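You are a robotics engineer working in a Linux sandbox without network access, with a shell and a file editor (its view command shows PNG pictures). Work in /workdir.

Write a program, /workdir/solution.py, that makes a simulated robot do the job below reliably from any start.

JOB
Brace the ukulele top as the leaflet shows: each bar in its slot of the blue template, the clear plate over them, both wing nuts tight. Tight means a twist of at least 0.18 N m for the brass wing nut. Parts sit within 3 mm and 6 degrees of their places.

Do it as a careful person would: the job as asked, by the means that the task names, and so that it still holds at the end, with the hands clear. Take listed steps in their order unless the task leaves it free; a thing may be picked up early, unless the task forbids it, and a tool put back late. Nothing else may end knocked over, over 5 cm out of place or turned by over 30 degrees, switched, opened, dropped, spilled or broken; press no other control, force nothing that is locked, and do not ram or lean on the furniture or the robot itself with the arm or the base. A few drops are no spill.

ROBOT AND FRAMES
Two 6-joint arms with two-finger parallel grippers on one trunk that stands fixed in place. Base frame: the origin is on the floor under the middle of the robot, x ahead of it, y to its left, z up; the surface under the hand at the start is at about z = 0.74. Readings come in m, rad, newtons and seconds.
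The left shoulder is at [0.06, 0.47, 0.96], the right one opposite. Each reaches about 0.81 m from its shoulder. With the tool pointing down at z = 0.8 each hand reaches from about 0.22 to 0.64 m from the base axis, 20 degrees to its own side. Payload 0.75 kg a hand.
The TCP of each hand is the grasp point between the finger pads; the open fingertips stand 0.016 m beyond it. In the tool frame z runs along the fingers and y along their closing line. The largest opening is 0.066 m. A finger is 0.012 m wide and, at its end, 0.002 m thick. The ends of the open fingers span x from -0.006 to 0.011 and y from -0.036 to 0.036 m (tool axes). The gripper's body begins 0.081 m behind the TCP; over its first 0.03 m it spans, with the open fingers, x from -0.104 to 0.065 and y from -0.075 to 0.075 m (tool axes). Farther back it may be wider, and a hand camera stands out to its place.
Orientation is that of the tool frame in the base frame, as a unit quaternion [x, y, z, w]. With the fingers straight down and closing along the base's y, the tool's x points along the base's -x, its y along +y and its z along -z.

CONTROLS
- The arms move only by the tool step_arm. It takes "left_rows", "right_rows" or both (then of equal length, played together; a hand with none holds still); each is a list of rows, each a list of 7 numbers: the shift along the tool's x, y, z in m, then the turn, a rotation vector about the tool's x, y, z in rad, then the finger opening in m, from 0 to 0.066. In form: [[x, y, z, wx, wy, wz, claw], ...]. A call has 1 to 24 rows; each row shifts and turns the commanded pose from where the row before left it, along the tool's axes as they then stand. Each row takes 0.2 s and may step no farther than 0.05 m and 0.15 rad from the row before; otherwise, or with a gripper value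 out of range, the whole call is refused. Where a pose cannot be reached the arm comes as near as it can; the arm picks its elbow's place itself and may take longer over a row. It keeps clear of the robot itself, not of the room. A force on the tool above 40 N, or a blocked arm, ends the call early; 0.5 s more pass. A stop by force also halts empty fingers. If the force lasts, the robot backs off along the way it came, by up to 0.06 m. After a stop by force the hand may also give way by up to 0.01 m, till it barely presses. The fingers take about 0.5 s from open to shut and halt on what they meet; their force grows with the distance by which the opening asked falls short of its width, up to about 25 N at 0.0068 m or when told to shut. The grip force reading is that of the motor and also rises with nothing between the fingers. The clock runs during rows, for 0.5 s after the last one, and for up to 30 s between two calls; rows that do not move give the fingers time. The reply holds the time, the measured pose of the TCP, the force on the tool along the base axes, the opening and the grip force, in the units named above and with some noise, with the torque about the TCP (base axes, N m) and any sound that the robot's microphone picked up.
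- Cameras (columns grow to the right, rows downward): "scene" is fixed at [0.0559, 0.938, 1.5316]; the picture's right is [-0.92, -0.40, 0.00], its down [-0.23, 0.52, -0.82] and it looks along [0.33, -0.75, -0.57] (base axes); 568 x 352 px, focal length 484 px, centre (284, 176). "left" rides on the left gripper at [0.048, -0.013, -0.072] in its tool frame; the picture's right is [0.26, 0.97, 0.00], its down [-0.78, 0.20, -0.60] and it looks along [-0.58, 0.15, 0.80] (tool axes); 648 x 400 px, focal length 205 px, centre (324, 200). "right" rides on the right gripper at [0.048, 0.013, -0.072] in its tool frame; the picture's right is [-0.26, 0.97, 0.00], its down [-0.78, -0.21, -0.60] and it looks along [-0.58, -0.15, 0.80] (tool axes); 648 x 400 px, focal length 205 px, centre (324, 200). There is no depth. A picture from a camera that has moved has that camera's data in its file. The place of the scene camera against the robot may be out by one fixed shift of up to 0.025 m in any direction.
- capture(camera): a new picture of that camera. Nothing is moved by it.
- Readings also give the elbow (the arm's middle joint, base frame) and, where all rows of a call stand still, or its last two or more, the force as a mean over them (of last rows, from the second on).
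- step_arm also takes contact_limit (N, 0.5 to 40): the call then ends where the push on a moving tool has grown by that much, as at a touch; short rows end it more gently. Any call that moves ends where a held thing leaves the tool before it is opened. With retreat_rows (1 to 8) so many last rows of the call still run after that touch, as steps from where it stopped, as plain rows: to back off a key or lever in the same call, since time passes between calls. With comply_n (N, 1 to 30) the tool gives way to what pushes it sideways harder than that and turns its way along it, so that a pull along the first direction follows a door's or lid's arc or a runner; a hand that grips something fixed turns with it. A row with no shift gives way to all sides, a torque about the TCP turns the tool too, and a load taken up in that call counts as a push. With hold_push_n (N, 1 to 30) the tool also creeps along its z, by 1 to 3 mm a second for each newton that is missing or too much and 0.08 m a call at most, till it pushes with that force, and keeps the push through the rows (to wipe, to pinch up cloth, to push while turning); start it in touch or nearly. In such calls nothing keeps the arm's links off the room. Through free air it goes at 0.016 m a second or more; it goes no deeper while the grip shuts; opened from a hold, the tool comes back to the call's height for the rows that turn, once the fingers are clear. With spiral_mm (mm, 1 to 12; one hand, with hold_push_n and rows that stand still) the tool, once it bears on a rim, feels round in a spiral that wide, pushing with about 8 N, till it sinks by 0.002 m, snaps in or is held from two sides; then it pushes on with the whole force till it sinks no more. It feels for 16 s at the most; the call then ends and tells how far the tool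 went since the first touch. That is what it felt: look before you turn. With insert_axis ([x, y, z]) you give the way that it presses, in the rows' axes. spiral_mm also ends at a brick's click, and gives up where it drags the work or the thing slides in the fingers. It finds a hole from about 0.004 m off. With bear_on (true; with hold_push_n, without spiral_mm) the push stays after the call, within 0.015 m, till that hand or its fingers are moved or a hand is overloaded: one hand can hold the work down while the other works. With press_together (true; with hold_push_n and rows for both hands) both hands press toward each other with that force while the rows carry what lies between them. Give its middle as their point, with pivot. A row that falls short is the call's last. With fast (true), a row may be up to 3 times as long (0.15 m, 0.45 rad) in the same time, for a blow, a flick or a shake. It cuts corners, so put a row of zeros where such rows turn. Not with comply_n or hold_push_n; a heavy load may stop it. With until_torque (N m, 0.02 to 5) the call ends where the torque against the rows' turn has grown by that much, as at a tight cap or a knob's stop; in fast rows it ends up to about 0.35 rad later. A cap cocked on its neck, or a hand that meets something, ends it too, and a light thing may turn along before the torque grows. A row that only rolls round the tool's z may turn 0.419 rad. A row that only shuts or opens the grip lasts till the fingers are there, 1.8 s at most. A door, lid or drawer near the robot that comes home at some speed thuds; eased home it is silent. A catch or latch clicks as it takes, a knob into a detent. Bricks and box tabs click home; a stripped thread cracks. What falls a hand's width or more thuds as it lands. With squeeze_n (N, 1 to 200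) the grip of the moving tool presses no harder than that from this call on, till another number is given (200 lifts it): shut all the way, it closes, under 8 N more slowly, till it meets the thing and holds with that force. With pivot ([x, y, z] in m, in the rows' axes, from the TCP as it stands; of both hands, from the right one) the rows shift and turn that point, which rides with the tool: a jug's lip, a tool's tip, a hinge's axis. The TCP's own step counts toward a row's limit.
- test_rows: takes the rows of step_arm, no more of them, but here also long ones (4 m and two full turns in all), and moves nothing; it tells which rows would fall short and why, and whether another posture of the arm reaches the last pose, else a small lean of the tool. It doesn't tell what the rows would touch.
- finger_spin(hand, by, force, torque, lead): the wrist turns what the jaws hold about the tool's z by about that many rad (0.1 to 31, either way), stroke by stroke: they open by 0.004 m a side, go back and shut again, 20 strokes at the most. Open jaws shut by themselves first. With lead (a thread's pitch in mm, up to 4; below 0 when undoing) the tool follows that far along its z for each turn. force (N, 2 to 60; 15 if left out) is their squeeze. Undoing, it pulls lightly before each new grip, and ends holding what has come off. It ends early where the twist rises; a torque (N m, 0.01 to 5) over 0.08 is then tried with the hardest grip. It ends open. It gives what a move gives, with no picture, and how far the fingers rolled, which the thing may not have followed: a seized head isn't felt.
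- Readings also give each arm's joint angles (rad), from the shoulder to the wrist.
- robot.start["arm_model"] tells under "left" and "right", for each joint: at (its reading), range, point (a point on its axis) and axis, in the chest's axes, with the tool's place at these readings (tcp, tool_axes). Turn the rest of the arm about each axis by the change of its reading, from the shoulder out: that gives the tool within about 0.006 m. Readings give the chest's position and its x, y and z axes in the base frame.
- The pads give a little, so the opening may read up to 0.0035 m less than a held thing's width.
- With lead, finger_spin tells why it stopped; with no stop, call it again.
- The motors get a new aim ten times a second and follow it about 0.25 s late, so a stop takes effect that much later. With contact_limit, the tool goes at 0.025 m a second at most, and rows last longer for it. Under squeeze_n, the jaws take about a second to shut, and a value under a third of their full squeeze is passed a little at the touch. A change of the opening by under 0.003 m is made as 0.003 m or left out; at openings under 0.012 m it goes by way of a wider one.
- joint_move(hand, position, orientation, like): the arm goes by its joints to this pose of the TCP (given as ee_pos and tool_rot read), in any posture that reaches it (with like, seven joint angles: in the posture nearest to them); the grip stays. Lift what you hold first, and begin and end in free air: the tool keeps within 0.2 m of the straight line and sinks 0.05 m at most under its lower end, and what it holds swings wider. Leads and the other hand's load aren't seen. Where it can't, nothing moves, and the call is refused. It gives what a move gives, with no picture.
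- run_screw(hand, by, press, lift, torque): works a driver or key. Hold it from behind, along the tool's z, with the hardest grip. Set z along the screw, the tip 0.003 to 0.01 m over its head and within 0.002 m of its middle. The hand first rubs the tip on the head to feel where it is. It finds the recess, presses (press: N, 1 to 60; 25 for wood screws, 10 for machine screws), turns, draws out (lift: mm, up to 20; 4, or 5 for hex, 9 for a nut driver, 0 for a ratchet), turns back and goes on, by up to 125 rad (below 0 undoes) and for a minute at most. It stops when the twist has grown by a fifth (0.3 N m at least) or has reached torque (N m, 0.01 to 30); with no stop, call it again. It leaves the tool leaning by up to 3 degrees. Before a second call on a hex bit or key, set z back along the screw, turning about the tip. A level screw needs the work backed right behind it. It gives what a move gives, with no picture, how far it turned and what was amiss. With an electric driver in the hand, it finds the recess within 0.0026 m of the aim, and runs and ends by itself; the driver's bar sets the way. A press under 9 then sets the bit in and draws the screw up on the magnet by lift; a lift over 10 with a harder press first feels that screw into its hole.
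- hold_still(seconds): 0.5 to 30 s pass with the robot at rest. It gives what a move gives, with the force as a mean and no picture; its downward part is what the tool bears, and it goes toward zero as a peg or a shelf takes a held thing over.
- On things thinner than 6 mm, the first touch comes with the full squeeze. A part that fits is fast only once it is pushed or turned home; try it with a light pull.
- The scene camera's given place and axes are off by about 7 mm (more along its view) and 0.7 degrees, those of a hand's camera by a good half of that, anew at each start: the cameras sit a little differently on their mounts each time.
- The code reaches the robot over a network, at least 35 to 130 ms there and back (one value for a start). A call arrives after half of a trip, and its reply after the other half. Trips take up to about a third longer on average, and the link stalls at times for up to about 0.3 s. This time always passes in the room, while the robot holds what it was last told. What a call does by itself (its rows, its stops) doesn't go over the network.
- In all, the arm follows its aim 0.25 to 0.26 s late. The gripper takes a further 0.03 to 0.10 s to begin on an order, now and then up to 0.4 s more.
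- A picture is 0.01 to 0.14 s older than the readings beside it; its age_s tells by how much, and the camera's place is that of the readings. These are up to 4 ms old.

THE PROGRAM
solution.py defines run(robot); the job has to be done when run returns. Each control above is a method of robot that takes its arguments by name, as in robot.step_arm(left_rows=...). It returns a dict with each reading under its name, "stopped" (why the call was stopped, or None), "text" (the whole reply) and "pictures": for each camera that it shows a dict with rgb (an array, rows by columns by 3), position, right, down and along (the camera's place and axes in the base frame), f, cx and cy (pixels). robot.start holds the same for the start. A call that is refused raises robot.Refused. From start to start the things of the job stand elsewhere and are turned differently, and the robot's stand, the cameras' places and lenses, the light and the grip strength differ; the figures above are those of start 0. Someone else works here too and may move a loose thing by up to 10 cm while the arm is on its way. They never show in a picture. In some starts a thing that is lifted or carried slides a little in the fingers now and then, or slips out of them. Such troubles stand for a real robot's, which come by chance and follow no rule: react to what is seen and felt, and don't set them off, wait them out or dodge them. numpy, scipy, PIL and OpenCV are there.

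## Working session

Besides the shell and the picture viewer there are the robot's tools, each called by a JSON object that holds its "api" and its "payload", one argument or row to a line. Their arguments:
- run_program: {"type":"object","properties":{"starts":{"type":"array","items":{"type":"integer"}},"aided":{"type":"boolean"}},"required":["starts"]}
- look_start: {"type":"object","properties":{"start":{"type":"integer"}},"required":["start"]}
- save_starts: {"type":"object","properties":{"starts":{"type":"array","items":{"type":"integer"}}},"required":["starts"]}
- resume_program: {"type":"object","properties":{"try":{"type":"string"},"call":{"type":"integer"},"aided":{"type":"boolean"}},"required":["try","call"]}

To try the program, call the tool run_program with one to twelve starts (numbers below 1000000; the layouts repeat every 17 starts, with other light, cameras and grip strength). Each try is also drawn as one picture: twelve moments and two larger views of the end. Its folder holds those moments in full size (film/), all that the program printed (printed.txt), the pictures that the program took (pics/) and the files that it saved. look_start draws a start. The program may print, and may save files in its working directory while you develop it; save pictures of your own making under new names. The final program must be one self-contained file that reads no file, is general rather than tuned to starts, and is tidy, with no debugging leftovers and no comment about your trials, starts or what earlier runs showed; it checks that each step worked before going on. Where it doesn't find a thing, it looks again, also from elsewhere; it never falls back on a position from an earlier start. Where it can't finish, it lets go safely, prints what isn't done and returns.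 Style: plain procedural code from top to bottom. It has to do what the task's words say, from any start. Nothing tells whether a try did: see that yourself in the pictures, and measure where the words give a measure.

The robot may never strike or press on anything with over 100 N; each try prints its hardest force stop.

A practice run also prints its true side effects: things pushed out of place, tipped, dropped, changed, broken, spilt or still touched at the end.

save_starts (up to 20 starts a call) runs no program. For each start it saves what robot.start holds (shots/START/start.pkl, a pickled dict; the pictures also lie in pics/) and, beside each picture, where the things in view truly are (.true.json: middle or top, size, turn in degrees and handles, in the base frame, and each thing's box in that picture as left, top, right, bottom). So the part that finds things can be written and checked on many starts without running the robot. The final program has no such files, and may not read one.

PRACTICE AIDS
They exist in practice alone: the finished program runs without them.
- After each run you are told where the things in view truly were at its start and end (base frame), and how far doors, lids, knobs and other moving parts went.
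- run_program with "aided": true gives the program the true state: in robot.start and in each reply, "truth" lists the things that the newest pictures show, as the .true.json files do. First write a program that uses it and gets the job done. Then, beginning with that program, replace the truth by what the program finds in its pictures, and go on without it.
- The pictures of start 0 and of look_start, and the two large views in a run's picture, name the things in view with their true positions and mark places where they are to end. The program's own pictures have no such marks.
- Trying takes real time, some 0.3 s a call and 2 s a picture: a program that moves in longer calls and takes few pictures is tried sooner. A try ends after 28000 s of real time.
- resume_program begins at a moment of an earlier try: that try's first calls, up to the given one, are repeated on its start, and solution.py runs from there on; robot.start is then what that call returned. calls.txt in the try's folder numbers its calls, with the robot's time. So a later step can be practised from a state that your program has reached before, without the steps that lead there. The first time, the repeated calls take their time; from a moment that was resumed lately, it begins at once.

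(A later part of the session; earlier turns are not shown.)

```bash
cd /workdir && cat src/15_room.py src/20_sight.py
```

```text
# ---------------------------------------------------------------- room to move

BOARD_TOP, BASE_TOP, TEMPLATE_TOP, STUD_TOP = 7 * MM, 27 * MM, 34 * MM, 67 * MM
STUD_Y = 0.146
HERE = (np.zeros(3), np.eye(3))


def solid(corners, pose=HERE, round_=False):
    """An obstacle: the box, or upright cylinder, that holds these points of a posed body."""
    low, high = corners.min(0), corners.max(0)
    return carry(pose, (low + high) / 2), pose[1], (high - low) / 2, round_


def supports():
    """The flat tops that a part may lie on: bench, board, the jig's base, its template, the plate."""
    found = [solid(block((-137, 900), (-900, 900), (-200, 0))), solid(block((-110, 230), (-240, 300), (-50, 7)))]
    found += [solid(block(*extent), JOB["place"]) for extent in (
        ((-100, 100), (-162, 162), (0, 27)), ((-65, 65), (-125, 124), (0, 34)), ((-87, 87), (12, 100), (0, 34)))]
    return found + [solid(PLATE_SHEET, thing["pose"]) for thing in JOB["things"] if thing["kind"] == "plate" and not thing["hand"]]


def ground(points):
    """The height of what lies under these points."""
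    height = np.zeros(points.shape[:-1])
    for middle, axes, half, _ in supports():
        inside = np.all(abs((points - middle) * [1, 1, 0] @ axes)[..., :2] < half[:2], -1)
        height = np.maximum(height, inside * (middle[2] + half[2]))
    return height


def clutter(skip=None):
    """The studs, what stands around the board, and the parts that lie about."""
    found = [solid(cylinder(3, (0, 67)) + [0, y, 0], JOB["place"], True) for y in (-STUD_Y, STUD_Y)]
    found += [solid(block((0, 100), (-178, 248), (0, 290)), (np.array([0.236, 0, 0]), about_y(20 * DEG))),
              solid(block((-100, 170), (-490, -280), (0, 31))), solid(block((170, 300), (-450, -300), (0, 50))),
              solid(block((-400, 600), (470, 900), (0, 115)))]
    for position, sections in JOB["bottles"]:
        found += [solid(cylinder(radius, (0, top)) + position, HERE, True) for radius, top in sections]
    return found + [solid(np.vstack(SHAPES[thing["kind"]]), thing["pose"]) for thing in JOB["things"]
                    if thing is not skip and not thing["hand"]]


def hand_solids(pose, gap):
    return [solid(part, pose) for part in both_fingers(FINGER, gap) + GRIPPER]


def obstacles(hand=None):
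    """All that is in a hand's way: with the rest, the other hand and its load."""
    found = supports() + clutter()
    if hand:
        load = load_of(OTHER[hand])
        found += hand_solids(tool(OTHER[hand]), ARM[OTHER[hand]]["gap"])
        found += [solid(np.vstack(SHAPES[load["kind"]]), pose_of(load))] if load else []
    return found


def pose_of(thing):
    return compose(tool(thing["hand"]), invert(thing["grip"])) if thing["hand"] else thing["pose"]


def distances(points, solids):
    """Distance from each point to the nearest obstacle, below zero inside it."""
    nearest = np.full(len(points), 0.05)
    low, high = points.min(0), points.max(0)
    for middle, axes, half, round_ in solids:
        reach = abs(axes) @ half + 0.05
        if np.all(middle - reach < high) and np.all(middle + reach > low):
            out = abs((points - middle) @ axes)
            out = np.c_[norm(out[:, :2]), out[:, 2]] - half[1:] if round_ else out - half
            nearest = np.minimum(nearest, norm(np.maximum(out, 0)) + np.minimum(out.max(1), 0))
    return nearest


def hand_points(opening, thing=None, grip=None):
    """Points of a gripper and of what it holds, in the tool frame, with the margin that each needs."""
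    points = np.vstack(both_fingers([FINGER_POINTS], opening) + [GRIPPER_POINTS])
    margins = 1 * MM + 0.06 * np.minimum(TIP[2] - points[:, 2], 0.1)
    if thing is None:
        return points, margins
    size = HALF[thing["kind"]] / MM
    load = fill(PLATE_SHEET if thing["kind"] == "plate" else block(*np.c_[-size, size]), 14 * MM)
    return np.vstack([points, carry(invert(grip), load)]), np.r_[margins, np.zeros(len(load))]


def clearance(pose, cloud, solids):
    return float((distances(carry(pose, cloud[0]), solids) - cloud[1]).min())


def load_of(hand):
    return next((thing for thing in JOB["things"] if thing["hand"] == hand), None)


def cloud_of(hand, opening=None):
    thing = load_of(hand)
    gap = ARM[hand]["gap"] if opening is None else max(opening, ARM[hand]["gap"])
    return hand_points(gap, thing, thing and thing["grip"])


def joint_path(corners, speed):
    path, limits = [], speed * np.array([0.075, 0.075, 0.1, 0.12, 0.12, 0.13])
    for a, b in zip(corners, corners[1:]):
        count = int(np.ceil((abs(b - a) / limits).max() - 1e-6))
        path += [a + (b - a) * (i + 1) / count for i in range(count)]
    return path or [corners[-1]]


def travel(hand, pose, opening=None):
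    """Take the hand to a pose by the lowest way that keeps clear of everything."""
    start, goal = ARM[hand]["goal"], joints_for(hand, pose)
    ends, cloud, solids = (aim_of(hand), pose), cloud_of(hand, opening), obstacles(hand)
    room = [clearance(end, cloud, solids) for end in ends]
    base = carry(invert(JOB["jig"]), shoulder(hand))
    best = (-1.0, None)
    for height, retreat in [(0, 0), (0.09, 0), (0.13, 0), (0.17, 0), (0.15, 0.05), (0.2, 0.1), (0.26, 0.12)]:
        vias = [shifted(end, max(height - end[0][2], 0) * UP + retreat * unit((base - end[0]) * [1, 1, 0])) for end in ends]
        corners = [start] + [np.clip(joints_for(hand, via), JOINT_LOW, JOINT_HIGH) for via in vias] + [goal]
        spare = 0.0
        for q in joint_path(corners, 0.5):
            at = tool_at(hand, q)
            need = min([0.018] + [r - 2 * MM + 0.15 * norm(difference(at, end) * [1, 1, 1, 0.1, 0.1, 0.1]) for r, end in zip(room, ends)])
            spare = min(spare, clearance(at, cloud, solids) - need)
        if spare > best[0]:
            best = spare, corners
        if spare == 0:
            break
    load = load_of(hand)
    follow(hand, joint_path(best[1], 0.4 if load and load["kind"] == "plate" else 1.0), opening, rest=1)


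def rest_pose(hand):
    """Where a hand waits, in the base frame."""
    return np.array([0.27, 0.44 * SIDE[hand], 1.0]), DOWN


def park(hand):
    """Take the hand out of the other's way."""
    pose = compose(invert(JOB["jig"]), rest_pose(hand))
    if norm(tool(hand)[0] - pose[0]) > 0.04:
        travel(hand, pose)


# ---------------------------------------------------------------- the jig, and seeing it

BASE_SIZE = (0.200, 0.324)
# Slots: kind of bar, middle x and y in mm, direction in degrees, length and width in mm.
SLOTS = [("long cross bar", 0, -92.2, 0, 109.4, 10.2), ("short cross bar", 0, -18.2, 0, 85.4, 10.2),
         ("long brace", 0, 43.3, 90, 89.0, 8.2), ("long brace", 30.9, 42.3, 80, 89.0, 8.2),
         ("long brace", -30.9, 42.3, 100, 89.0, 8.2),
         ("short brace", 27.0, 105.7, -20, 43.3, 8.2), ("short brace", -27.0, 105.7, 20, 43.3, 8.2)]
SOUND_HOLE = (-55.2, 24.8)                  # y and radius in mm
# Distance of the template's outline from the middle in mm, every 7.5 degrees from -y round to +y.
OUTLINE = [125.4, 125.5, 125.6, 123.5, 116.4, 104.4, 87.9, 72.2, 62.8, 58.3, 57.2, 58.2, 61.5,
           67.2, 75.9, 86.9, 99.1, 109.8, 117.8, 122.3, 124.6, 125.2, 124.8, 124.0, 123.6]


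def rectangle_edges(x, y, heading, length, width, spacing):
    """Points along a rectangle, with their outward normals."""
    points, normals = [], []
    for quarter, (half, across) in enumerate([(length / 2, width / 2), (width / 2, length / 2)] * 2):
        axes = about_z(heading + quarter * np.pi / 2)
        span = max(across - 3 * MM, 0.2 * across)
        for t in np.linspace(-span, span, max(2, int(2 * span / spacing) + 1)):
            points.append(np.array([x, y, 0]) + axes @ [half, t, 0])
            normals.append(axes[:, 0])
    return np.array(points), np.array(normals)


def jig_edges():
    """Edge points, normals (out of the blue, or of the base) and owner: a slot's number,
    -1 for the template's other edges, -2 for the base."""
    parts = []
    for number, (_, x, y, heading, length, width) in enumerate(SLOTS):
        points, normals = rectangle_edges(x * MM, y * MM, heading * DEG, length * MM, width * MM, 6 * MM)
        parts.append((points + TEMPLATE_TOP * UP, -normals, number))
    a = np.arange(0, 360, 12) * DEG
    ray = np.c_[np.cos(a), np.sin(a), 0 * a]
    parts.append((ray * SOUND_HOLE[1] * MM + [0, SOUND_HOLE[0] * MM, TEMPLATE_TOP], -ray, -1))
    radius = CubicSpline(np.linspace(-90, 90, len(OUTLINE)) * DEG, np.array(OUTLINE) * MM, bc_type="clamped")
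    a = np.arange(-88.75, 90, 2.5) * DEG
    ray = np.c_[np.cos(a), np.sin(a), 0 * a]
    normals = unit(ray * radius(a)[:, None] - np.cross(UP, ray) * radius(a, 1)[:, None])
    for mirror in ([1, 1, 1], [-1, 1, 1]):
        parts.append((ray * radius(a)[:, None] * mirror + TEMPLATE_TOP * UP, normals * mirror, -1))
    points, normals = rectangle_edges(0, 0, 0, *BASE_SIZE, 8 * MM)
    parts.append((points + BASE_TOP * UP, normals, -2))
    return (np.vstack([p for p, _, _ in parts]), np.vstack([n for _, n, _ in parts]),
            np.concatenate([[owner] * len(p) for p, _, owner in parts]))


JIG_POINTS, JIG_NORMALS, JIG_OWNER = jig_edges()


def project(view, points, camera=None):
    position, axes = camera or view["camera"]
    local = (points - position) @ axes
    return local[..., :2] / np.maximum(local[..., 2:], 1e-4) * view["f"] + view["centre"]


def rays(view, pixels):
    local = np.concatenate([(pixels - view["centre"]) / view["f"], np.ones(pixels.shape[:-1] + (1,))], -1)
    return local @ view["camera"][1].T


def sample(image, pixels, method=cv2.INTER_LINEAR):
    """The image's values at these pixel positions; zero outside it."""
    flat = np.clip(pixels, -9, 3000).astype(np.float32).reshape(-1, 2)
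    padded = np.vstack([flat, np.zeros((-len(flat) % 512 or 512, 2), np.float32)]).reshape(-1, 512, 2)
    values = cv2.remap(image, padded, None, method)
    return values.reshape((-1,) + image.shape[2:])[:len(flat)].reshape(pixels.shape[:-1] + image.shape[2:])


def level_grid(xs, ys, z):
    return np.stack([*np.meshgrid(xs, ys, indexing="ij"), np.full((len(xs), len(ys)), z)], -1)


def picture_normals(view, points, tangents, outward):
    """Where edge points show in the picture, and the edges' outward normals there."""
    pixels = project(view, points)
    along = unit(project(view, points + 1e-4 * tangents) - pixels)
    normals = np.c_[along[:, 1], -along[:, 0]]
    sign = np.sign(((project(view, points + 1e-4 * outward) - pixels) * normals).sum(1))
    return pixels, normals * sign[:, None]


def peak(values, index):
    """Sub-sample position of each row's peak at the given index."""
    rows, index = np.arange(len(values)), np.clip(index, 1, values.shape[1] - 2)
    before, at, after = values[rows, index - 1], values[rows, index], values[rows, index + 1]
    return index + np.clip(0.5 * (before - after) / np.minimum(before - 2 * at + after, -1e-9), -0.5, 0.5)


def tones(colours):
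    """Log red, green and blue, and glare. A tint is a set of weights on these."""
    return np.concatenate([np.log(colours + 12), np.clip((colours[..., 1:2] - 195) / 30, 0, 1)], -1)


def tint_gate(rise):
    """How well an edge suits a body, by how much the tint rises on leaving the body."""
    return np.clip(0.4 + rise / 0.25, 0.2, 1)


def find_edges(view, pixels, normals, tint, span):
    """Look along each normal for a sharp edge across which the tint rises.
    Returns the edges' pixels and their merit, from 0 to 1."""
    steps = np.arange(-span - 3, span + 3.6, 1 / 3)
    spots = pixels[:, None] + normals[:, None] * steps[:, None]
    colours = np.maximum(sample(view["rgb"], spots, cv2.INTER_CUBIC), 0)
    slope = 3 * norm(ndimage.gaussian_filter1d(colours, 2, axis=1, order=1))
    shade = ndimage.uniform_filter1d((tones(colours) * tint[:, None]).sum(2), 5, axis=1)
    merit = slope / (slope + 0.06 * ndimage.uniform_filter1d(norm(colours), 15, axis=1) + 2.5)
    merit *= tint_gate(np.roll(shade, -9, 1) - np.roll(shade, 6, 1)) * (abs(steps) <= span)
    merit *= (slope >= np.roll(slope, 1, 1)) * (slope > np.roll(slope, -1, 1)) * (sample(view["clear"], spots) > 0.99)
    best = np.argmax(merit * np.exp(-0.35 * (steps / span) ** 2), 1)
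    return pixels + normals * (steps[0] + peak(slope, best) / 3)[:, None], merit[np.arange(len(pixels)), best]


def robust_step(jacobian, misses, scale, stiffness, pull, trust=1.0):
    """The step that best removes the misses, with little heed to outliers. A prior of the given
    stiffness draws it toward pull. Returns it with its information matrix."""
    step = np.zeros(jacobian.shape[1])
    for _ in range(5):
        weighted = jacobian * (trust / (scale ** 2 + (misses + jacobian @ step) ** 2))[:, None]
        information = weighted.T @ jacobian
        step = np.linalg.solve(information + stiffness, stiffness @ pull - weighted.T @ misses)
    return step, information


def edge_jacobian(view, points, normals, pivot):
    """How far edge points move along their picture normals when nudged about a pivot."""
    position, axes = view["camera"]
    local = (points - position) @ axes
    slope = np.c_[normals, -(normals * local[:, :2]).sum(1) / local[:, 2]] * view["f"] / local[:, 2:] @ axes.T
    return np.c_[slope, np.cross(points - pivot, slope)]


def track_jig(view, spans, spread):
    """Refine the view's camera pose on the jig's edges. Returns how many of them agree, what
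    share of those in sight that is, and the information matrix."""
    start = view["camera"]
    stiffness = np.diag(1 / np.repeat(spread, 3) ** 2)
    for span in spans:
        position, axes = view["camera"]
        use = ((JIG_POINTS - position) @ axes[:, 2] > 0.02) & ~np.isin(JIG_OWNER, JOB["filled"])
        use &= (JIG_OWNER != -2) | (((position - JIG_POINTS) * JIG_NORMALS).sum(1) < 0)
        use &= sample(view["clear"], project(view, JIG_POINTS)) > 0.99
        if use.sum() < 30:
            view["camera"] = start
            return 0, 0.0, np.zeros((6, 6))
        points, outward = JIG_POINTS[use], JIG_NORMALS[use]
        pixels, normals = picture_normals(view, points, np.cross(UP, outward), outward)
        tint = np.where((JIG_OWNER[use] == -2)[:, None], [-0.9, 0.9, 0, 0], [0.4, 0, -0.4, 0])
        found, strength = find_edges(view, pixels, normals, tint, span)
        seen = strength > 0.3
        misses = ((pixels - found) * normals).sum(1)[seen]
        jacobian = -edge_jacobian(view, points[seen], normals[seen], position)
        step, information = robust_step(jacobian, misses, max(0.35, span / 5), stiffness, difference(start, view["camera"]))
        view["camera"] = nudged(view["camera"], step)
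    agree = int((abs(misses + jacobian @ step) < 0.7).sum())
    return agree, agree / use.sum(), information


def search_jig(view, reach):
    """Find the template within reach of the world's origin, for a roughly known camera pose."""
    cell = 2 * MM
    axis = np.arange(-reach - 0.16, reach + 0.16, cell)
    pixels = project(view, level_grid(axis, axis, TEMPLATE_TOP))
    colours = sample(view["rgb"], pixels)
    warmth = np.log((colours[..., 0] + 12) / (colours[..., 2] + 12))
    valid = (sample(view["clear"], pixels) > 0.99) & (colours.max(2) > 30)
    slopes = [ndimage.gaussian_filter(warmth, 1.2, order=order) for order in ((1, 0), (0, 1))]
    gain = ndimage.binary_erosion(valid, iterations=2) / (np.hypot(*slopes) + 0.03)
    slopes = np.dstack([slope * gain for slope in slopes]).astype(np.float32)
    guesses = []
    for heading in np.arange(-30, 31, 4) * DEG:
        for scale in (0.95, 1.0, 1.05):
            blue, axes = JIG_OWNER > -2, about_z(heading)
            cells = np.round(scale * JIG_POINTS[blue] @ axes.T / cell).astype(int) + 80
            pattern = np.zeros((161, 161, 2), np.float32)
            pattern[cells[:, 0], cells[:, 1]] = (JIG_NORMALS[blue] @ axes.T)[:, :2]
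            match = cv2.matchTemplate(slopes, pattern, cv2.TM_CCORR)
            i, j = np.unravel_index(match.argmax(), match.shape)
            guesses.append((match[i, j], heading, scale, np.array([axis[i + 80], axis[j + 80], TEMPLATE_TOP])))
    start, results = view["camera"], []
    for _, heading, scale, middle in sorted(guesses, key=lambda guess: -guess[0])[:4]:
        back = about_z(-heading)
        view["camera"] = back @ (start[0] - middle) / scale + TEMPLATE_TOP * UP, back @ start[1]
        results.append((*track_jig(view, (8, 6, 6, 4, 4, 3, 2, 2), (0.03, 0.1)), view["camera"]))
    *best, view["camera"] = max(results, key=lambda result: result[0])
    return best


def camera_mount(hand, fit=None):
    return nudged(ARM[hand]["mount"], (ARM[hand]["fit"] if fit is None else fit)[MOUNT])


def camera_at(hand, q, fit=None):
    return compose(tool_at(hand, q, fit), camera_mount(hand, fit))


def calibrate(hand):
    """Fit the arm's errors to all its sightings of the jig and of its own fingertips."""
    arm = ARM[hand]

    def misses(scaled):
        fit = scaled * PRIOR
        parts = [weight @ difference(camera_at(hand, q, fit), seen) for q, seen, weight in arm["sightings"]]
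        parts += [weight @ difference(camera_mount(hand, fit), seen) for seen, weight in arm["tips"]]
        return np.concatenate([scaled] + parts)

    arm["fit"] = least_squares(misses, arm["fit"] / PRIOR, loss="soft_l1", f_scale=2, max_nfev=8, xtol=1e-3).x * PRIOR


def make_view(hand, picture):
    """A hand camera's picture, with the camera's pose as the arm's readings give it."""
    arm = ARM[hand]
    view = {"hand": hand, "rgb": np.asarray(picture["rgb"], np.float32), "f": picture["f"], "q": arm["q"],
            "centre": np.array([picture["cx"], picture["cy"]]) - 0.5, "gap": arm["gap"],
            "camera": camera_at(hand, arm["q"])}
    other = both_fingers(FINGER, ARM[OTHER[hand]]["gap"]) + GRIPPER
    view["clear"] = clear_of_fingers(view) * (1 - mask_of(view, other, tool(OTHER[hand]), 3))
    return view


def look(hand):
    return make_view(hand, JOB["robot"].capture(camera=hand)["pictures"][hand])


def fix_on_jig(view, reach):
    """The camera's pose in the jig's frame and its information matrix, or None. The jig is
    searched for within reach if its edges are not where they were."""
    trial = {**view, "camera": compose(invert(JOB["place"]), view["camera"])}
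    start = trial["camera"]
    agree, share, information = track_jig(trial, (6, 4, 3, 2, 2), (1.5 * MM, 0.25 * DEG))
    if (agree < 50 or share < 0.5) and reach:
        trial["camera"] = start
        agree, share, information = search_jig(trial, reach)
    return (trial["camera"], information) if agree >= 50 and share > 0.35 else None


def sight_jig(view, reach=0.03):
    """Where the jig stands as this hand sees it; None if it doesn't show. The jig lies loose
    on the board, so its known place follows, and the view is tied to that place."""
    fix = fix_on_jig(view, reach)
    if fix is None:
        return None
    jig = compose(view["camera"], invert(fix[0]))
    place = jig[0] * [1, 1, 0], about_z(heading_of(jig))
    moved = compose(place, invert(JOB["place"]))
    for thing in JOB["things"]:
        if thing["done"]:
            thing["pose"] = compose(moved, thing["pose"])
    JOB["place"], view["camera"] = place, compose(place, fix[0])
    return jig
```

```bash
cd /workdir && cat src/25_shape.py src/27_find.py
```

```text
def outline(view, parts, pose, spacing):
    """Points along the silhouette of a body of convex parts, about spacing pixels apart.
    Returns them with their pixels and their outward normals in the picture."""
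    hulls = []
    for part in parts:
        corners = carry(pose, part)
        pixels = project(view, corners)
        order = cv2.convexHull(pixels.astype(np.float32), returnPoints=False)[:, 0]
        sides = np.roll(pixels[order], -1, 0) - pixels[order]
        hulls.append((corners[order], pixels[order], norm(sides), unit(sides[:, ::-1] * [1, -1])))
    found = []
    for number, (corners, _, lengths, normals) in enumerate(hulls):
        ends = np.cumsum(np.minimum(lengths, 400))
        steps = np.arange(spacing / 2, ends[-1], spacing)
        side = np.searchsorted(ends, steps)
        back = (ends[side] - steps) / np.minimum(lengths[side], 400)
        points = np.roll(corners, -1, 0)[side] * (1 - back[:, None]) + corners[side] * back[:, None]
        pixels, free = project(view, points), np.ones(len(side), bool)
        for other, (_, starts, _, walls) in enumerate(hulls):
            if other != number:
                free &= (pixels @ walls.T - (starts * walls).sum(1)).max(1) > 0.5
        found.append(np.c_[points, pixels, normals[side]][free])
    found = np.vstack(found)
    return found[:, :3], found[:, 3:5], found[:, 5:]


def outline_weights(parts, pose, points):
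    """Weights that make each end of a body count as much as its middle."""
    along = (points - pose[0]) @ pose[1][:, 0]
    group = np.digitize(along, np.array([-1, 1]) * abs(max(part[:, 0].max() for part in parts) - 13 * MM))
    return 1 / (np.bincount(group)[group] + 2.0)


def fit_body(views, parts, pose, tint, spans, spread, slack=0.6 * MM, spacing=2.5):
    """Fit a body's silhouette to the edges in some views. spread is how far its pose may be out,
    as a matrix or along each axis; slack how far each camera may be.
    Returns the pose, the share of the outline in sight that agrees, and the information matrix."""
    start, count = pose, len(views)
    stiffness = np.eye(6 + 2 * count)
    stiffness[:6, :6] = np.linalg.inv(spread) if np.ndim(spread) == 2 else np.diag(1 / np.square(spread))
    stiffness[6:, 6:] /= (slack * views[0]["f"] / norm(pose[0] - views[0]["camera"][0]) + 1e-3) ** 2
    shifts = np.zeros(2 * count)
    for span in spans:
        found = [np.zeros((0, 11 + 2 * count))]
        for number, view in enumerate(views):
            points, pixels, normals = outline(view, parts, pose, spacing)
            pixels = pixels + shifts[2 * number:2 * number + 2]
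            use = sample(view["clear"], pixels) > 0.99
            if use.any():
                points, pixels, normals = points[use], pixels[use], normals[use]
                edges, merit = find_edges(view, pixels, normals, np.tile(tint, (len(pixels), 1)), span)
                jacobian = np.c_[edge_jacobian(view, points, normals, pose[0]), np.zeros((len(points), 2 * count))]
                jacobian[:, 6 + 2 * number:8 + 2 * number] = normals
                found.append(np.c_[points, merit, ((pixels - edges) * normals).sum(1), jacobian])
        found = np.vstack(found)
        points, merit, misses, rows = found[:, :3], found[:, 3], found[:, 4], found[:, 5:]
        if (merit > 0.15).sum() < 8:
            return start, 0.0, np.zeros((6, 6))
        trust = np.clip((merit - 0.1) / 0.35, 0, 1)
        step, information = robust_step(rows, misses, max(0.4, span / 5), stiffness, np.r_[difference(start, pose), -shifts], trust)
        weights = outline_weights(parts, pose, points)
        pose, shifts = nudged(pose, step[:6]), shifts + step[6:]
    return pose, (trust * np.exp(-((misses + rows @ step) / 0.9) ** 2)) @ weights / weights.sum(), information[:6, :6]


def edge_maps(view, tint):
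    """The picture's edges, as vectors at twice their angle, and its tint."""
    if "edges" not in view:
        smooth = cv2.GaussianBlur(view["rgb"], (0, 0), 1.0)
        down, right = np.gradient(smooth, axis=(0, 1))
        double = np.dstack([(right ** 2 - down ** 2).sum(2), 2 * (right * down).sum(2)])
        slope = np.sqrt(norm(double))
        view["edges"] = double / (slope * (slope + 0.06 * norm(smooth) + 2.5) + 1e-6)[..., None]
        view["tones"] = tones(smooth)
    return view["edges"], view["tones"] @ np.float32(tint)


def search_body(views, parts, poses, tint, shifts):
    """Try each pose at each shift. Returns (score, pose) for each pose's best shift, best first."""
    maps, results = [edge_maps(view, tint) for view in views], []
    for pose in poses:
        total, seen = 0.0, 1e-9
        for view, (edges, shade) in zip(views, maps):
            points, _, normals = outline(view, parts, pose, 3.5)
            pixels = project(view, points + shifts[:, None])
            clear, weights = sample(view["clear"], pixels), outline_weights(parts, pose, points)
            double = np.c_[normals[:, 0] ** 2 - normals[:, 1] ** 2, 2 * normals.prod(1)]
            gate = tint_gate(sample(shade, pixels + 3 * normals) - sample(shade, pixels - 2 * normals))
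            total = total + ((sample(edges, pixels) * double).sum(2) * gate * clear) @ weights
            seen = seen + (0.8 * clear + 0.2) @ weights
        best = np.argmax(total / seen)
        results.append(((total / seen)[best], shifted(pose, shifts[best])))
    return sorted(results, key=lambda result: -result[0])


def level_shifts(reach, step):
    axis = np.arange(-reach, reach + step / 2, step)
    return level_grid(axis, axis, 0.0).reshape(-1, 3)


def mask_of(view, parts, pose, margin):
    """1 where these convex parts cover the picture, or come within margin pixels of it."""
    mask = np.zeros(view["rgb"].shape[:2], np.uint8)
    for part in parts:
        corners = carry(pose, part)
        if ((corners - view["camera"][0]) @ view["camera"][1][:, 2]).min() > 0:
            pixels = np.clip(project(view, corners), -20000, 20000)
            cv2.fillConvexPoly(mask, cv2.convexHull(np.round(pixels).astype(np.int32)), 1)
    return cv2.dilate(mask, cv2.getStructuringElement(cv2.MORPH_ELLIPSE, (2 * margin + 1,) * 2)).astype(np.float32)


def clear_of_fingers(view):
    own = {**view, "camera": camera_mount(view["hand"])}
    clear = 1 - mask_of(own, both_fingers([FINGER_END] + FINGER_ROOT, view["gap"]), HERE, 2)
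    clear[:3] = clear[-3:] = clear[:, :3] = clear[:, -3:] = 0
    return clear


def find_fingertips(hand, views):
    """Tell from the fingertips' outline where the camera truly sits on the gripper."""
    arm = ARM[hand]
    mount, ends = arm["mount"], both_fingers([FINGER_END], views[0]["gap"])
    view = {**views[0], "rgb": np.max([view["rgb"] for view in views], 0), "camera": mount}
    points, _, normals = outline(view, ends, HERE, 2)
    points, normals = points[points[:, 2] > -0.01], normals[points[:, 2] > -0.01]
    light = np.log(view["rgb"].sum(2) + 40)
    slopes = np.dstack([ndimage.gaussian_filter(light, 1.5, order=order) for order in ((0, 1), (1, 0))])
    slopes /= norm(slopes)[..., None] + 0.06
    axis = np.arange(-13.5, 14, 1.5) * MM
    shifts = np.stack(np.meshgrid(axis, axis, axis), -1).reshape(-1, 3)
    shift = shifts[(sample(slopes, project(view, points + shifts[:, None])) * normals).sum((1, 2)).argmax()]
    view["clear"] = mask_of(view, [points], (shift, np.eye(3)), 6)
    pose, share, information = fit_body([view], [end - mount[0] for end in ends], (mount[0] + shift, np.eye(3)),
                                           [0.33, 0.33, 0.33, 0], (4, 3, 2, 2), PRIOR[MOUNT], slack=0, spacing=2)
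    if share > 0.4:
        seen = compose((mount[0], np.eye(3)), compose(invert(pose), mount))
        spread = 4 * np.linalg.inv(information + np.diag(1 / (9 * PRIOR[MOUNT] ** 2))) + np.diag([0.2 * MM] * 3 + [0] * 3) ** 2
        arm["tips"] = [(seen, np.linalg.cholesky(np.linalg.inv(spread)).T)]
    return share


# ---------------------------------------------------------------- finding the parts

BENCH = ((-0.145, 0.31), (-0.29, 0.39))     # where parts may lie
PARTS = ["plate", "long cross bar", "short cross bar"] + ["long brace"] * 3 + ["short brace"] * 2 + ["wing nut"] * 2


def tint_of(kind, point=None):
    """The tint under which a part's surroundings read higher than the part."""
    if kind == "wing nut":
        return np.array([-0.7, -0.3, 1, -0.6])
    on_base = point is not None and "brace" in kind and abs(ground(point) - BASE_TOP) < MM
    return np.array([-1.5, 1, 0.5, 0]) * (-1 if on_base else 1)


def standout(views, grid, tint):
    """How far each point of a grid differs in warmth from its surroundings, in all views at once."""
    total, least, weight = np.zeros(grid.shape[:2]), np.ones(grid.shape[:2]), np.full(grid.shape[:2], 1e-3)
    on_base = abs(ground(grid) - BASE_TOP) < MM
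    for view in views:
        pixels, ray = project(view, grid), view["camera"][0] - grid
        length = norm(ray)
        valid = (sample(view["clear"], pixels) > 0.99) & (ray[..., 2] > 0.45 * length) & (length < 0.36)
        if valid.any():
            shade = sample(edge_maps(view, tint)[1], pixels)
            shade = np.clip(np.where(valid, shade, np.median(shade[valid])) * 100 + 160, 0, 255).astype(np.uint8)
            warmer = cv2.medianBlur(shade, 23) - shade.astype(float)
            warmer = np.clip((np.where(on_base, abs(warmer), warmer) - 2) / 12, 0, 1)
            share = valid * (0.2 * ray[..., 2] / length ** 2) ** 2
            total, weight, least = total + share * warmer, weight + share, np.where(valid, np.minimum(least, warmer), least)
    image = total / weight * (0.6 + 0.4 * np.sqrt(least))
    rims = np.maximum(np.percentile(image, 45, axis=0)[None], np.percentile(image, 55, axis=1)[:, None])
    return ndimage.grey_closing(np.maximum(image - 1.2 * rims, 0), 4).astype(np.float32)


def patches(image, grid, kind):
    """Oblong patches of a part's size that stand out in an image: (spot, heading), strongest first."""
    length, width = (26 * MM, 12 * MM) if kind == "wing nut" else (2 * HALF[kind][0], max(2 * HALF[kind][1], 9 * MM))
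    cell = grid[1, 0, 0] - grid[0, 0, 0]
    axis = np.arange(-int(length / 2 / cell) - 11, int(length / 2 / cell) + 12) * cell
    offsets, responses = level_grid(axis, axis, 0.0), []
    headings = np.arange(0, 180, 6 if length > 0.06 else 12) * DEG
    for heading in headings:
        along, across, _ = np.moveaxis(offsets @ about_z(heading), -1, 0)
        zones = [(abs(along) < length / 2) & (abs(across) < width / 2),
                 (abs(along) < length / 2) & (abs(abs(across) - width / 2 - 7 * MM) < 3 * MM),
                 (abs(abs(along) - length / 2 - 8 * MM) < 5 * MM) & (abs(across) < width / 2)]
        kernel = sum(weight * zone / zone.sum() for weight, zone in zip((1, -0.7, -0.7), zones))
        responses.append(cv2.filter2D(image, -1, kernel.astype(np.float32), borderType=cv2.BORDER_CONSTANT))
    best, which = np.max(responses, 0), np.argmax(responses, 0)
    peaks = np.argwhere((best == ndimage.maximum_filter(best, 13)) & (best > 0.1))
    return [(grid[i, j], headings[which[i, j]]) for i, j in sorted(peaks, key=lambda peak: -best[tuple(peak)])]


def resting(kind, spot, heading, roll=0.0):
    """The pose of a part that lies at this spot, propped up by any step under it."""
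    along = np.linspace(-1, 1, 12) * HALF[kind][0]
    floor = ground(spot + along[:, None] * about_z(heading)[:, 0])
    slopes = (floor[6:, None] - floor[:6]) / (along[6:, None] - along[:6])
    heights = floor[:6] - slopes * along[:6]
    best = np.argmax(heights)
    depth = -(np.vstack(SHAPES[kind] + [PLATE_SHEET] * (kind == "plate")) @ about_x(roll)[2]).min()
    return (np.r_[spot[:2], heights.flat[best] + depth],
            about_z(heading) @ about_y(-np.arctan(slopes.flat[best])) @ about_x(roll))


def grounded(kind, pose):
    """A fitted pose, made exact where the part lies flat on a level top."""
    for roll in (0, 125, -125) if kind == "wing nut" else (0, 90, 180, 270):
        flat = resting(kind, pose[0], heading_of(pose), roll * DEG)
        sag = abs(spine(kind, flat) - spine(kind, pose))[:, 2].max()
        if abs(flat[1][2, 0]) < 1e-6 and sag < 3.5 * MM and norm(difference(flat, pose)[3:]) < (9 if kind == "wing nut" else 20) * DEG:
            return flat
    return pose


def guesses(kind, spot, heading):
    """The ways in which a part may lie about this spot and heading."""
    if kind == "wing nut":
        return [resting(kind, spot, swing * DEG, roll * DEG) for swing in range(0, 180, 20) for roll in (0, 90, -90, 125, -125)]
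    swings = np.arange(-2, 3) * 2.5 * MM / HALF[kind][0]
    rolls = [0] if kind == "plate" else range(0, 360, 45)
    return [resting(kind, spot, heading + swing, roll * DEG) for swing in swings for roll in rolls]


def spine(kind, pose):
    return carry(pose, np.outer(np.linspace(-1, 1, 11) * HALF[kind][0], [1, 0, 0]))


def best_views(views, points, count):
    """The nearest and fullest views of these points, from directions that differ."""
    views = [view for view in views if sample(view["clear"], project(view, points)).mean() > 0.6]
    rays, chosen = [view["camera"][0] - points.mean(0) for view in views], []
    ranges = [norm(ray) / sample(view["clear"], project(view, points)).mean() ** 2 for view, ray in zip(views, rays)]
    while len(chosen) < min(count, len(views)):
        costs = [far * (1 + sum(max(0.0, 0.5 - norm(unit(ray) - unit(rays[j]))) for j in chosen)) for far, ray in zip(ranges, rays)]
        chosen.append(min(set(range(len(views))) - set(chosen), key=costs.__getitem__))
    return [views[i] for i in chosen]


def spread_of(pose, shifts, turns):
    """The covariance of a pose that may be out by these mm along, and degrees about, its own axes."""
    axes = np.kron(np.eye(2), pose[1])
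    return axes * np.r_[np.array(shifts) * MM, np.array(turns) * DEG] ** 2 @ axes.T


def tone_at(views, points):
    """The middle tones at these points, in each view that has them in sight."""
    found = []
    for view in views:
        pixels = project(view, points)
        seen = sample(view["clear"], pixels) > 0.99
        found.append(np.median(tones(sample(view["rgb"], pixels[seen])), 0) if seen.any() else np.full(4, np.nan))
    return np.array(found)


def middle_of(values, otherwise):
    return np.median(values[np.isfinite(values)]) if np.isfinite(values).any() else otherwise


def doubt_of(views, kind, pose):
    """From 0 to 1: how far the colour belies the kind, or runs on past an end, as along a rim."""
    if kind == "wing nut":
        yellow = tone_at(views, carry(pose, cylinder(5.5, [-2]))) @ [0, 1, -1, 0.6]
        return np.clip((0.6 - middle_of(yellow, 1)) / 0.2, 0, 1)
    doubts = []
    for end in (1, -1):
        inner = tone_at(views, carry(pose, np.outer(np.linspace(0.2, 0.85, 6) * end * HALF[kind][0], [1, 0, 0])))
        past = tone_at(views, carry(pose, np.outer(end * (HALF[kind][0] + np.arange(5, 11) * MM), [1, 0, 0])))
        redness, step = middle_of(inner @ [1, -1, 0, 0], 0.3), middle_of(norm((inner - past)[:, :3]), 1)
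        if "cross" in kind:
            doubts += [(0.33 - redness) / 0.08, (0.2 - step) / 0.1]
        else:
            doubts += [(redness - 0.3) / 0.08, (0.35 - step) / 0.2 * (kind != "plate")]
    return np.clip(max(doubts), 0, 1)


def examine(views, kind, poses, reach=6 * MM):
    """The pose near one of those given at which a part best fits the views, and its share."""
    shifts = (level_shifts(reach, 1.5 * MM)[:, None] + np.outer([-3 * MM, 0, 3 * MM], UP)).reshape(-1, 3)
    tint, turns = tint_of(kind, poses[0][0]), {"wing nut": (12, 12, 12), "plate": (0.5, 2, 3)}.get(kind, (12, 5, 5))
    found = []
    for _, start in search_body(views, SHAPES[kind], poses, tint, shifts)[:4]:
        pose, share, _ = fit_body(views, SHAPES[kind], start, tint, (4, 3, 2, 2), spread_of(start, (4, 4, 3), turns))
        found.append((pose, share - 0.3 * doubt_of(views, kind, pose) - 0.05 * (pose[1][2, 2] < 0.9)))
    return max(found, key=lambda fit: fit[1])


def missing():
    known = [thing["kind"] for thing in JOB["things"]]
    return [kind for kind in dict.fromkeys(PARTS) if known.count(kind) < PARTS.count(kind)]


def overlaps(kind, pose):
    """True if a part at this pose would lie within something else, or where none was felt."""
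    return (np.mean(distances(spine(kind, pose), obstacles()) < 1.5 * MM) > 0.3
            or any(norm(pose[0] - spot) < 8 * MM for spot in JOB["barren"]))


def search_bench(views, least):
    """Add the missing parts that fit the views by at least this share to the known things."""
    for kind in missing():
        cell, rise = (3 * MM, 20 * MM) if kind == "plate" else (1.5 * MM, 6 * MM)
        grid = level_grid(np.arange(*BENCH[0], cell), np.arange(*BENCH[1], cell), 0.0)
        grid[..., 2] = ground(grid) + rise
        image = standout(views, grid, tint_of(kind))
        image *= distances(grid.reshape(-1, 3), obstacles()).reshape(image.shape) > 2 * MM
        for edge in carry(JOB["place"], JIG_POINTS):
            cv2.circle(image, [int(index) for index in (edge - grid[0, 0])[1::-1] / cell], 3, 0, -1)
        found = []
        for spot, heading in patches(image, grid, kind)[:20]:
            pose = resting(kind, spot, heading)
            near = best_views(views, spine(kind, pose), 3)
            if len(near) > 1 and not overlaps(kind, pose):
                found.append(examine(near, kind, guesses(kind, spot, heading), 4 * cell))
                log("candidate", kind, show(found[-1][0]), found[-1][1])
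                if found[-1][1] > 0.8:
                    enter(kind, *found.pop())
            if kind not in missing():
                break
        for pose, share in sorted(found, key=lambda fit: -fit[1]):
            if share > least:
                enter(kind, pose, share)


def enter(kind, pose, share):
    if kind in missing() and not overlaps(kind, pose):
        JOB["things"].append({"kind": kind, "pose": grounded(kind, pose), "share": share,
                              "hand": None, "grip": None, "done": False, "tries": 0})
```

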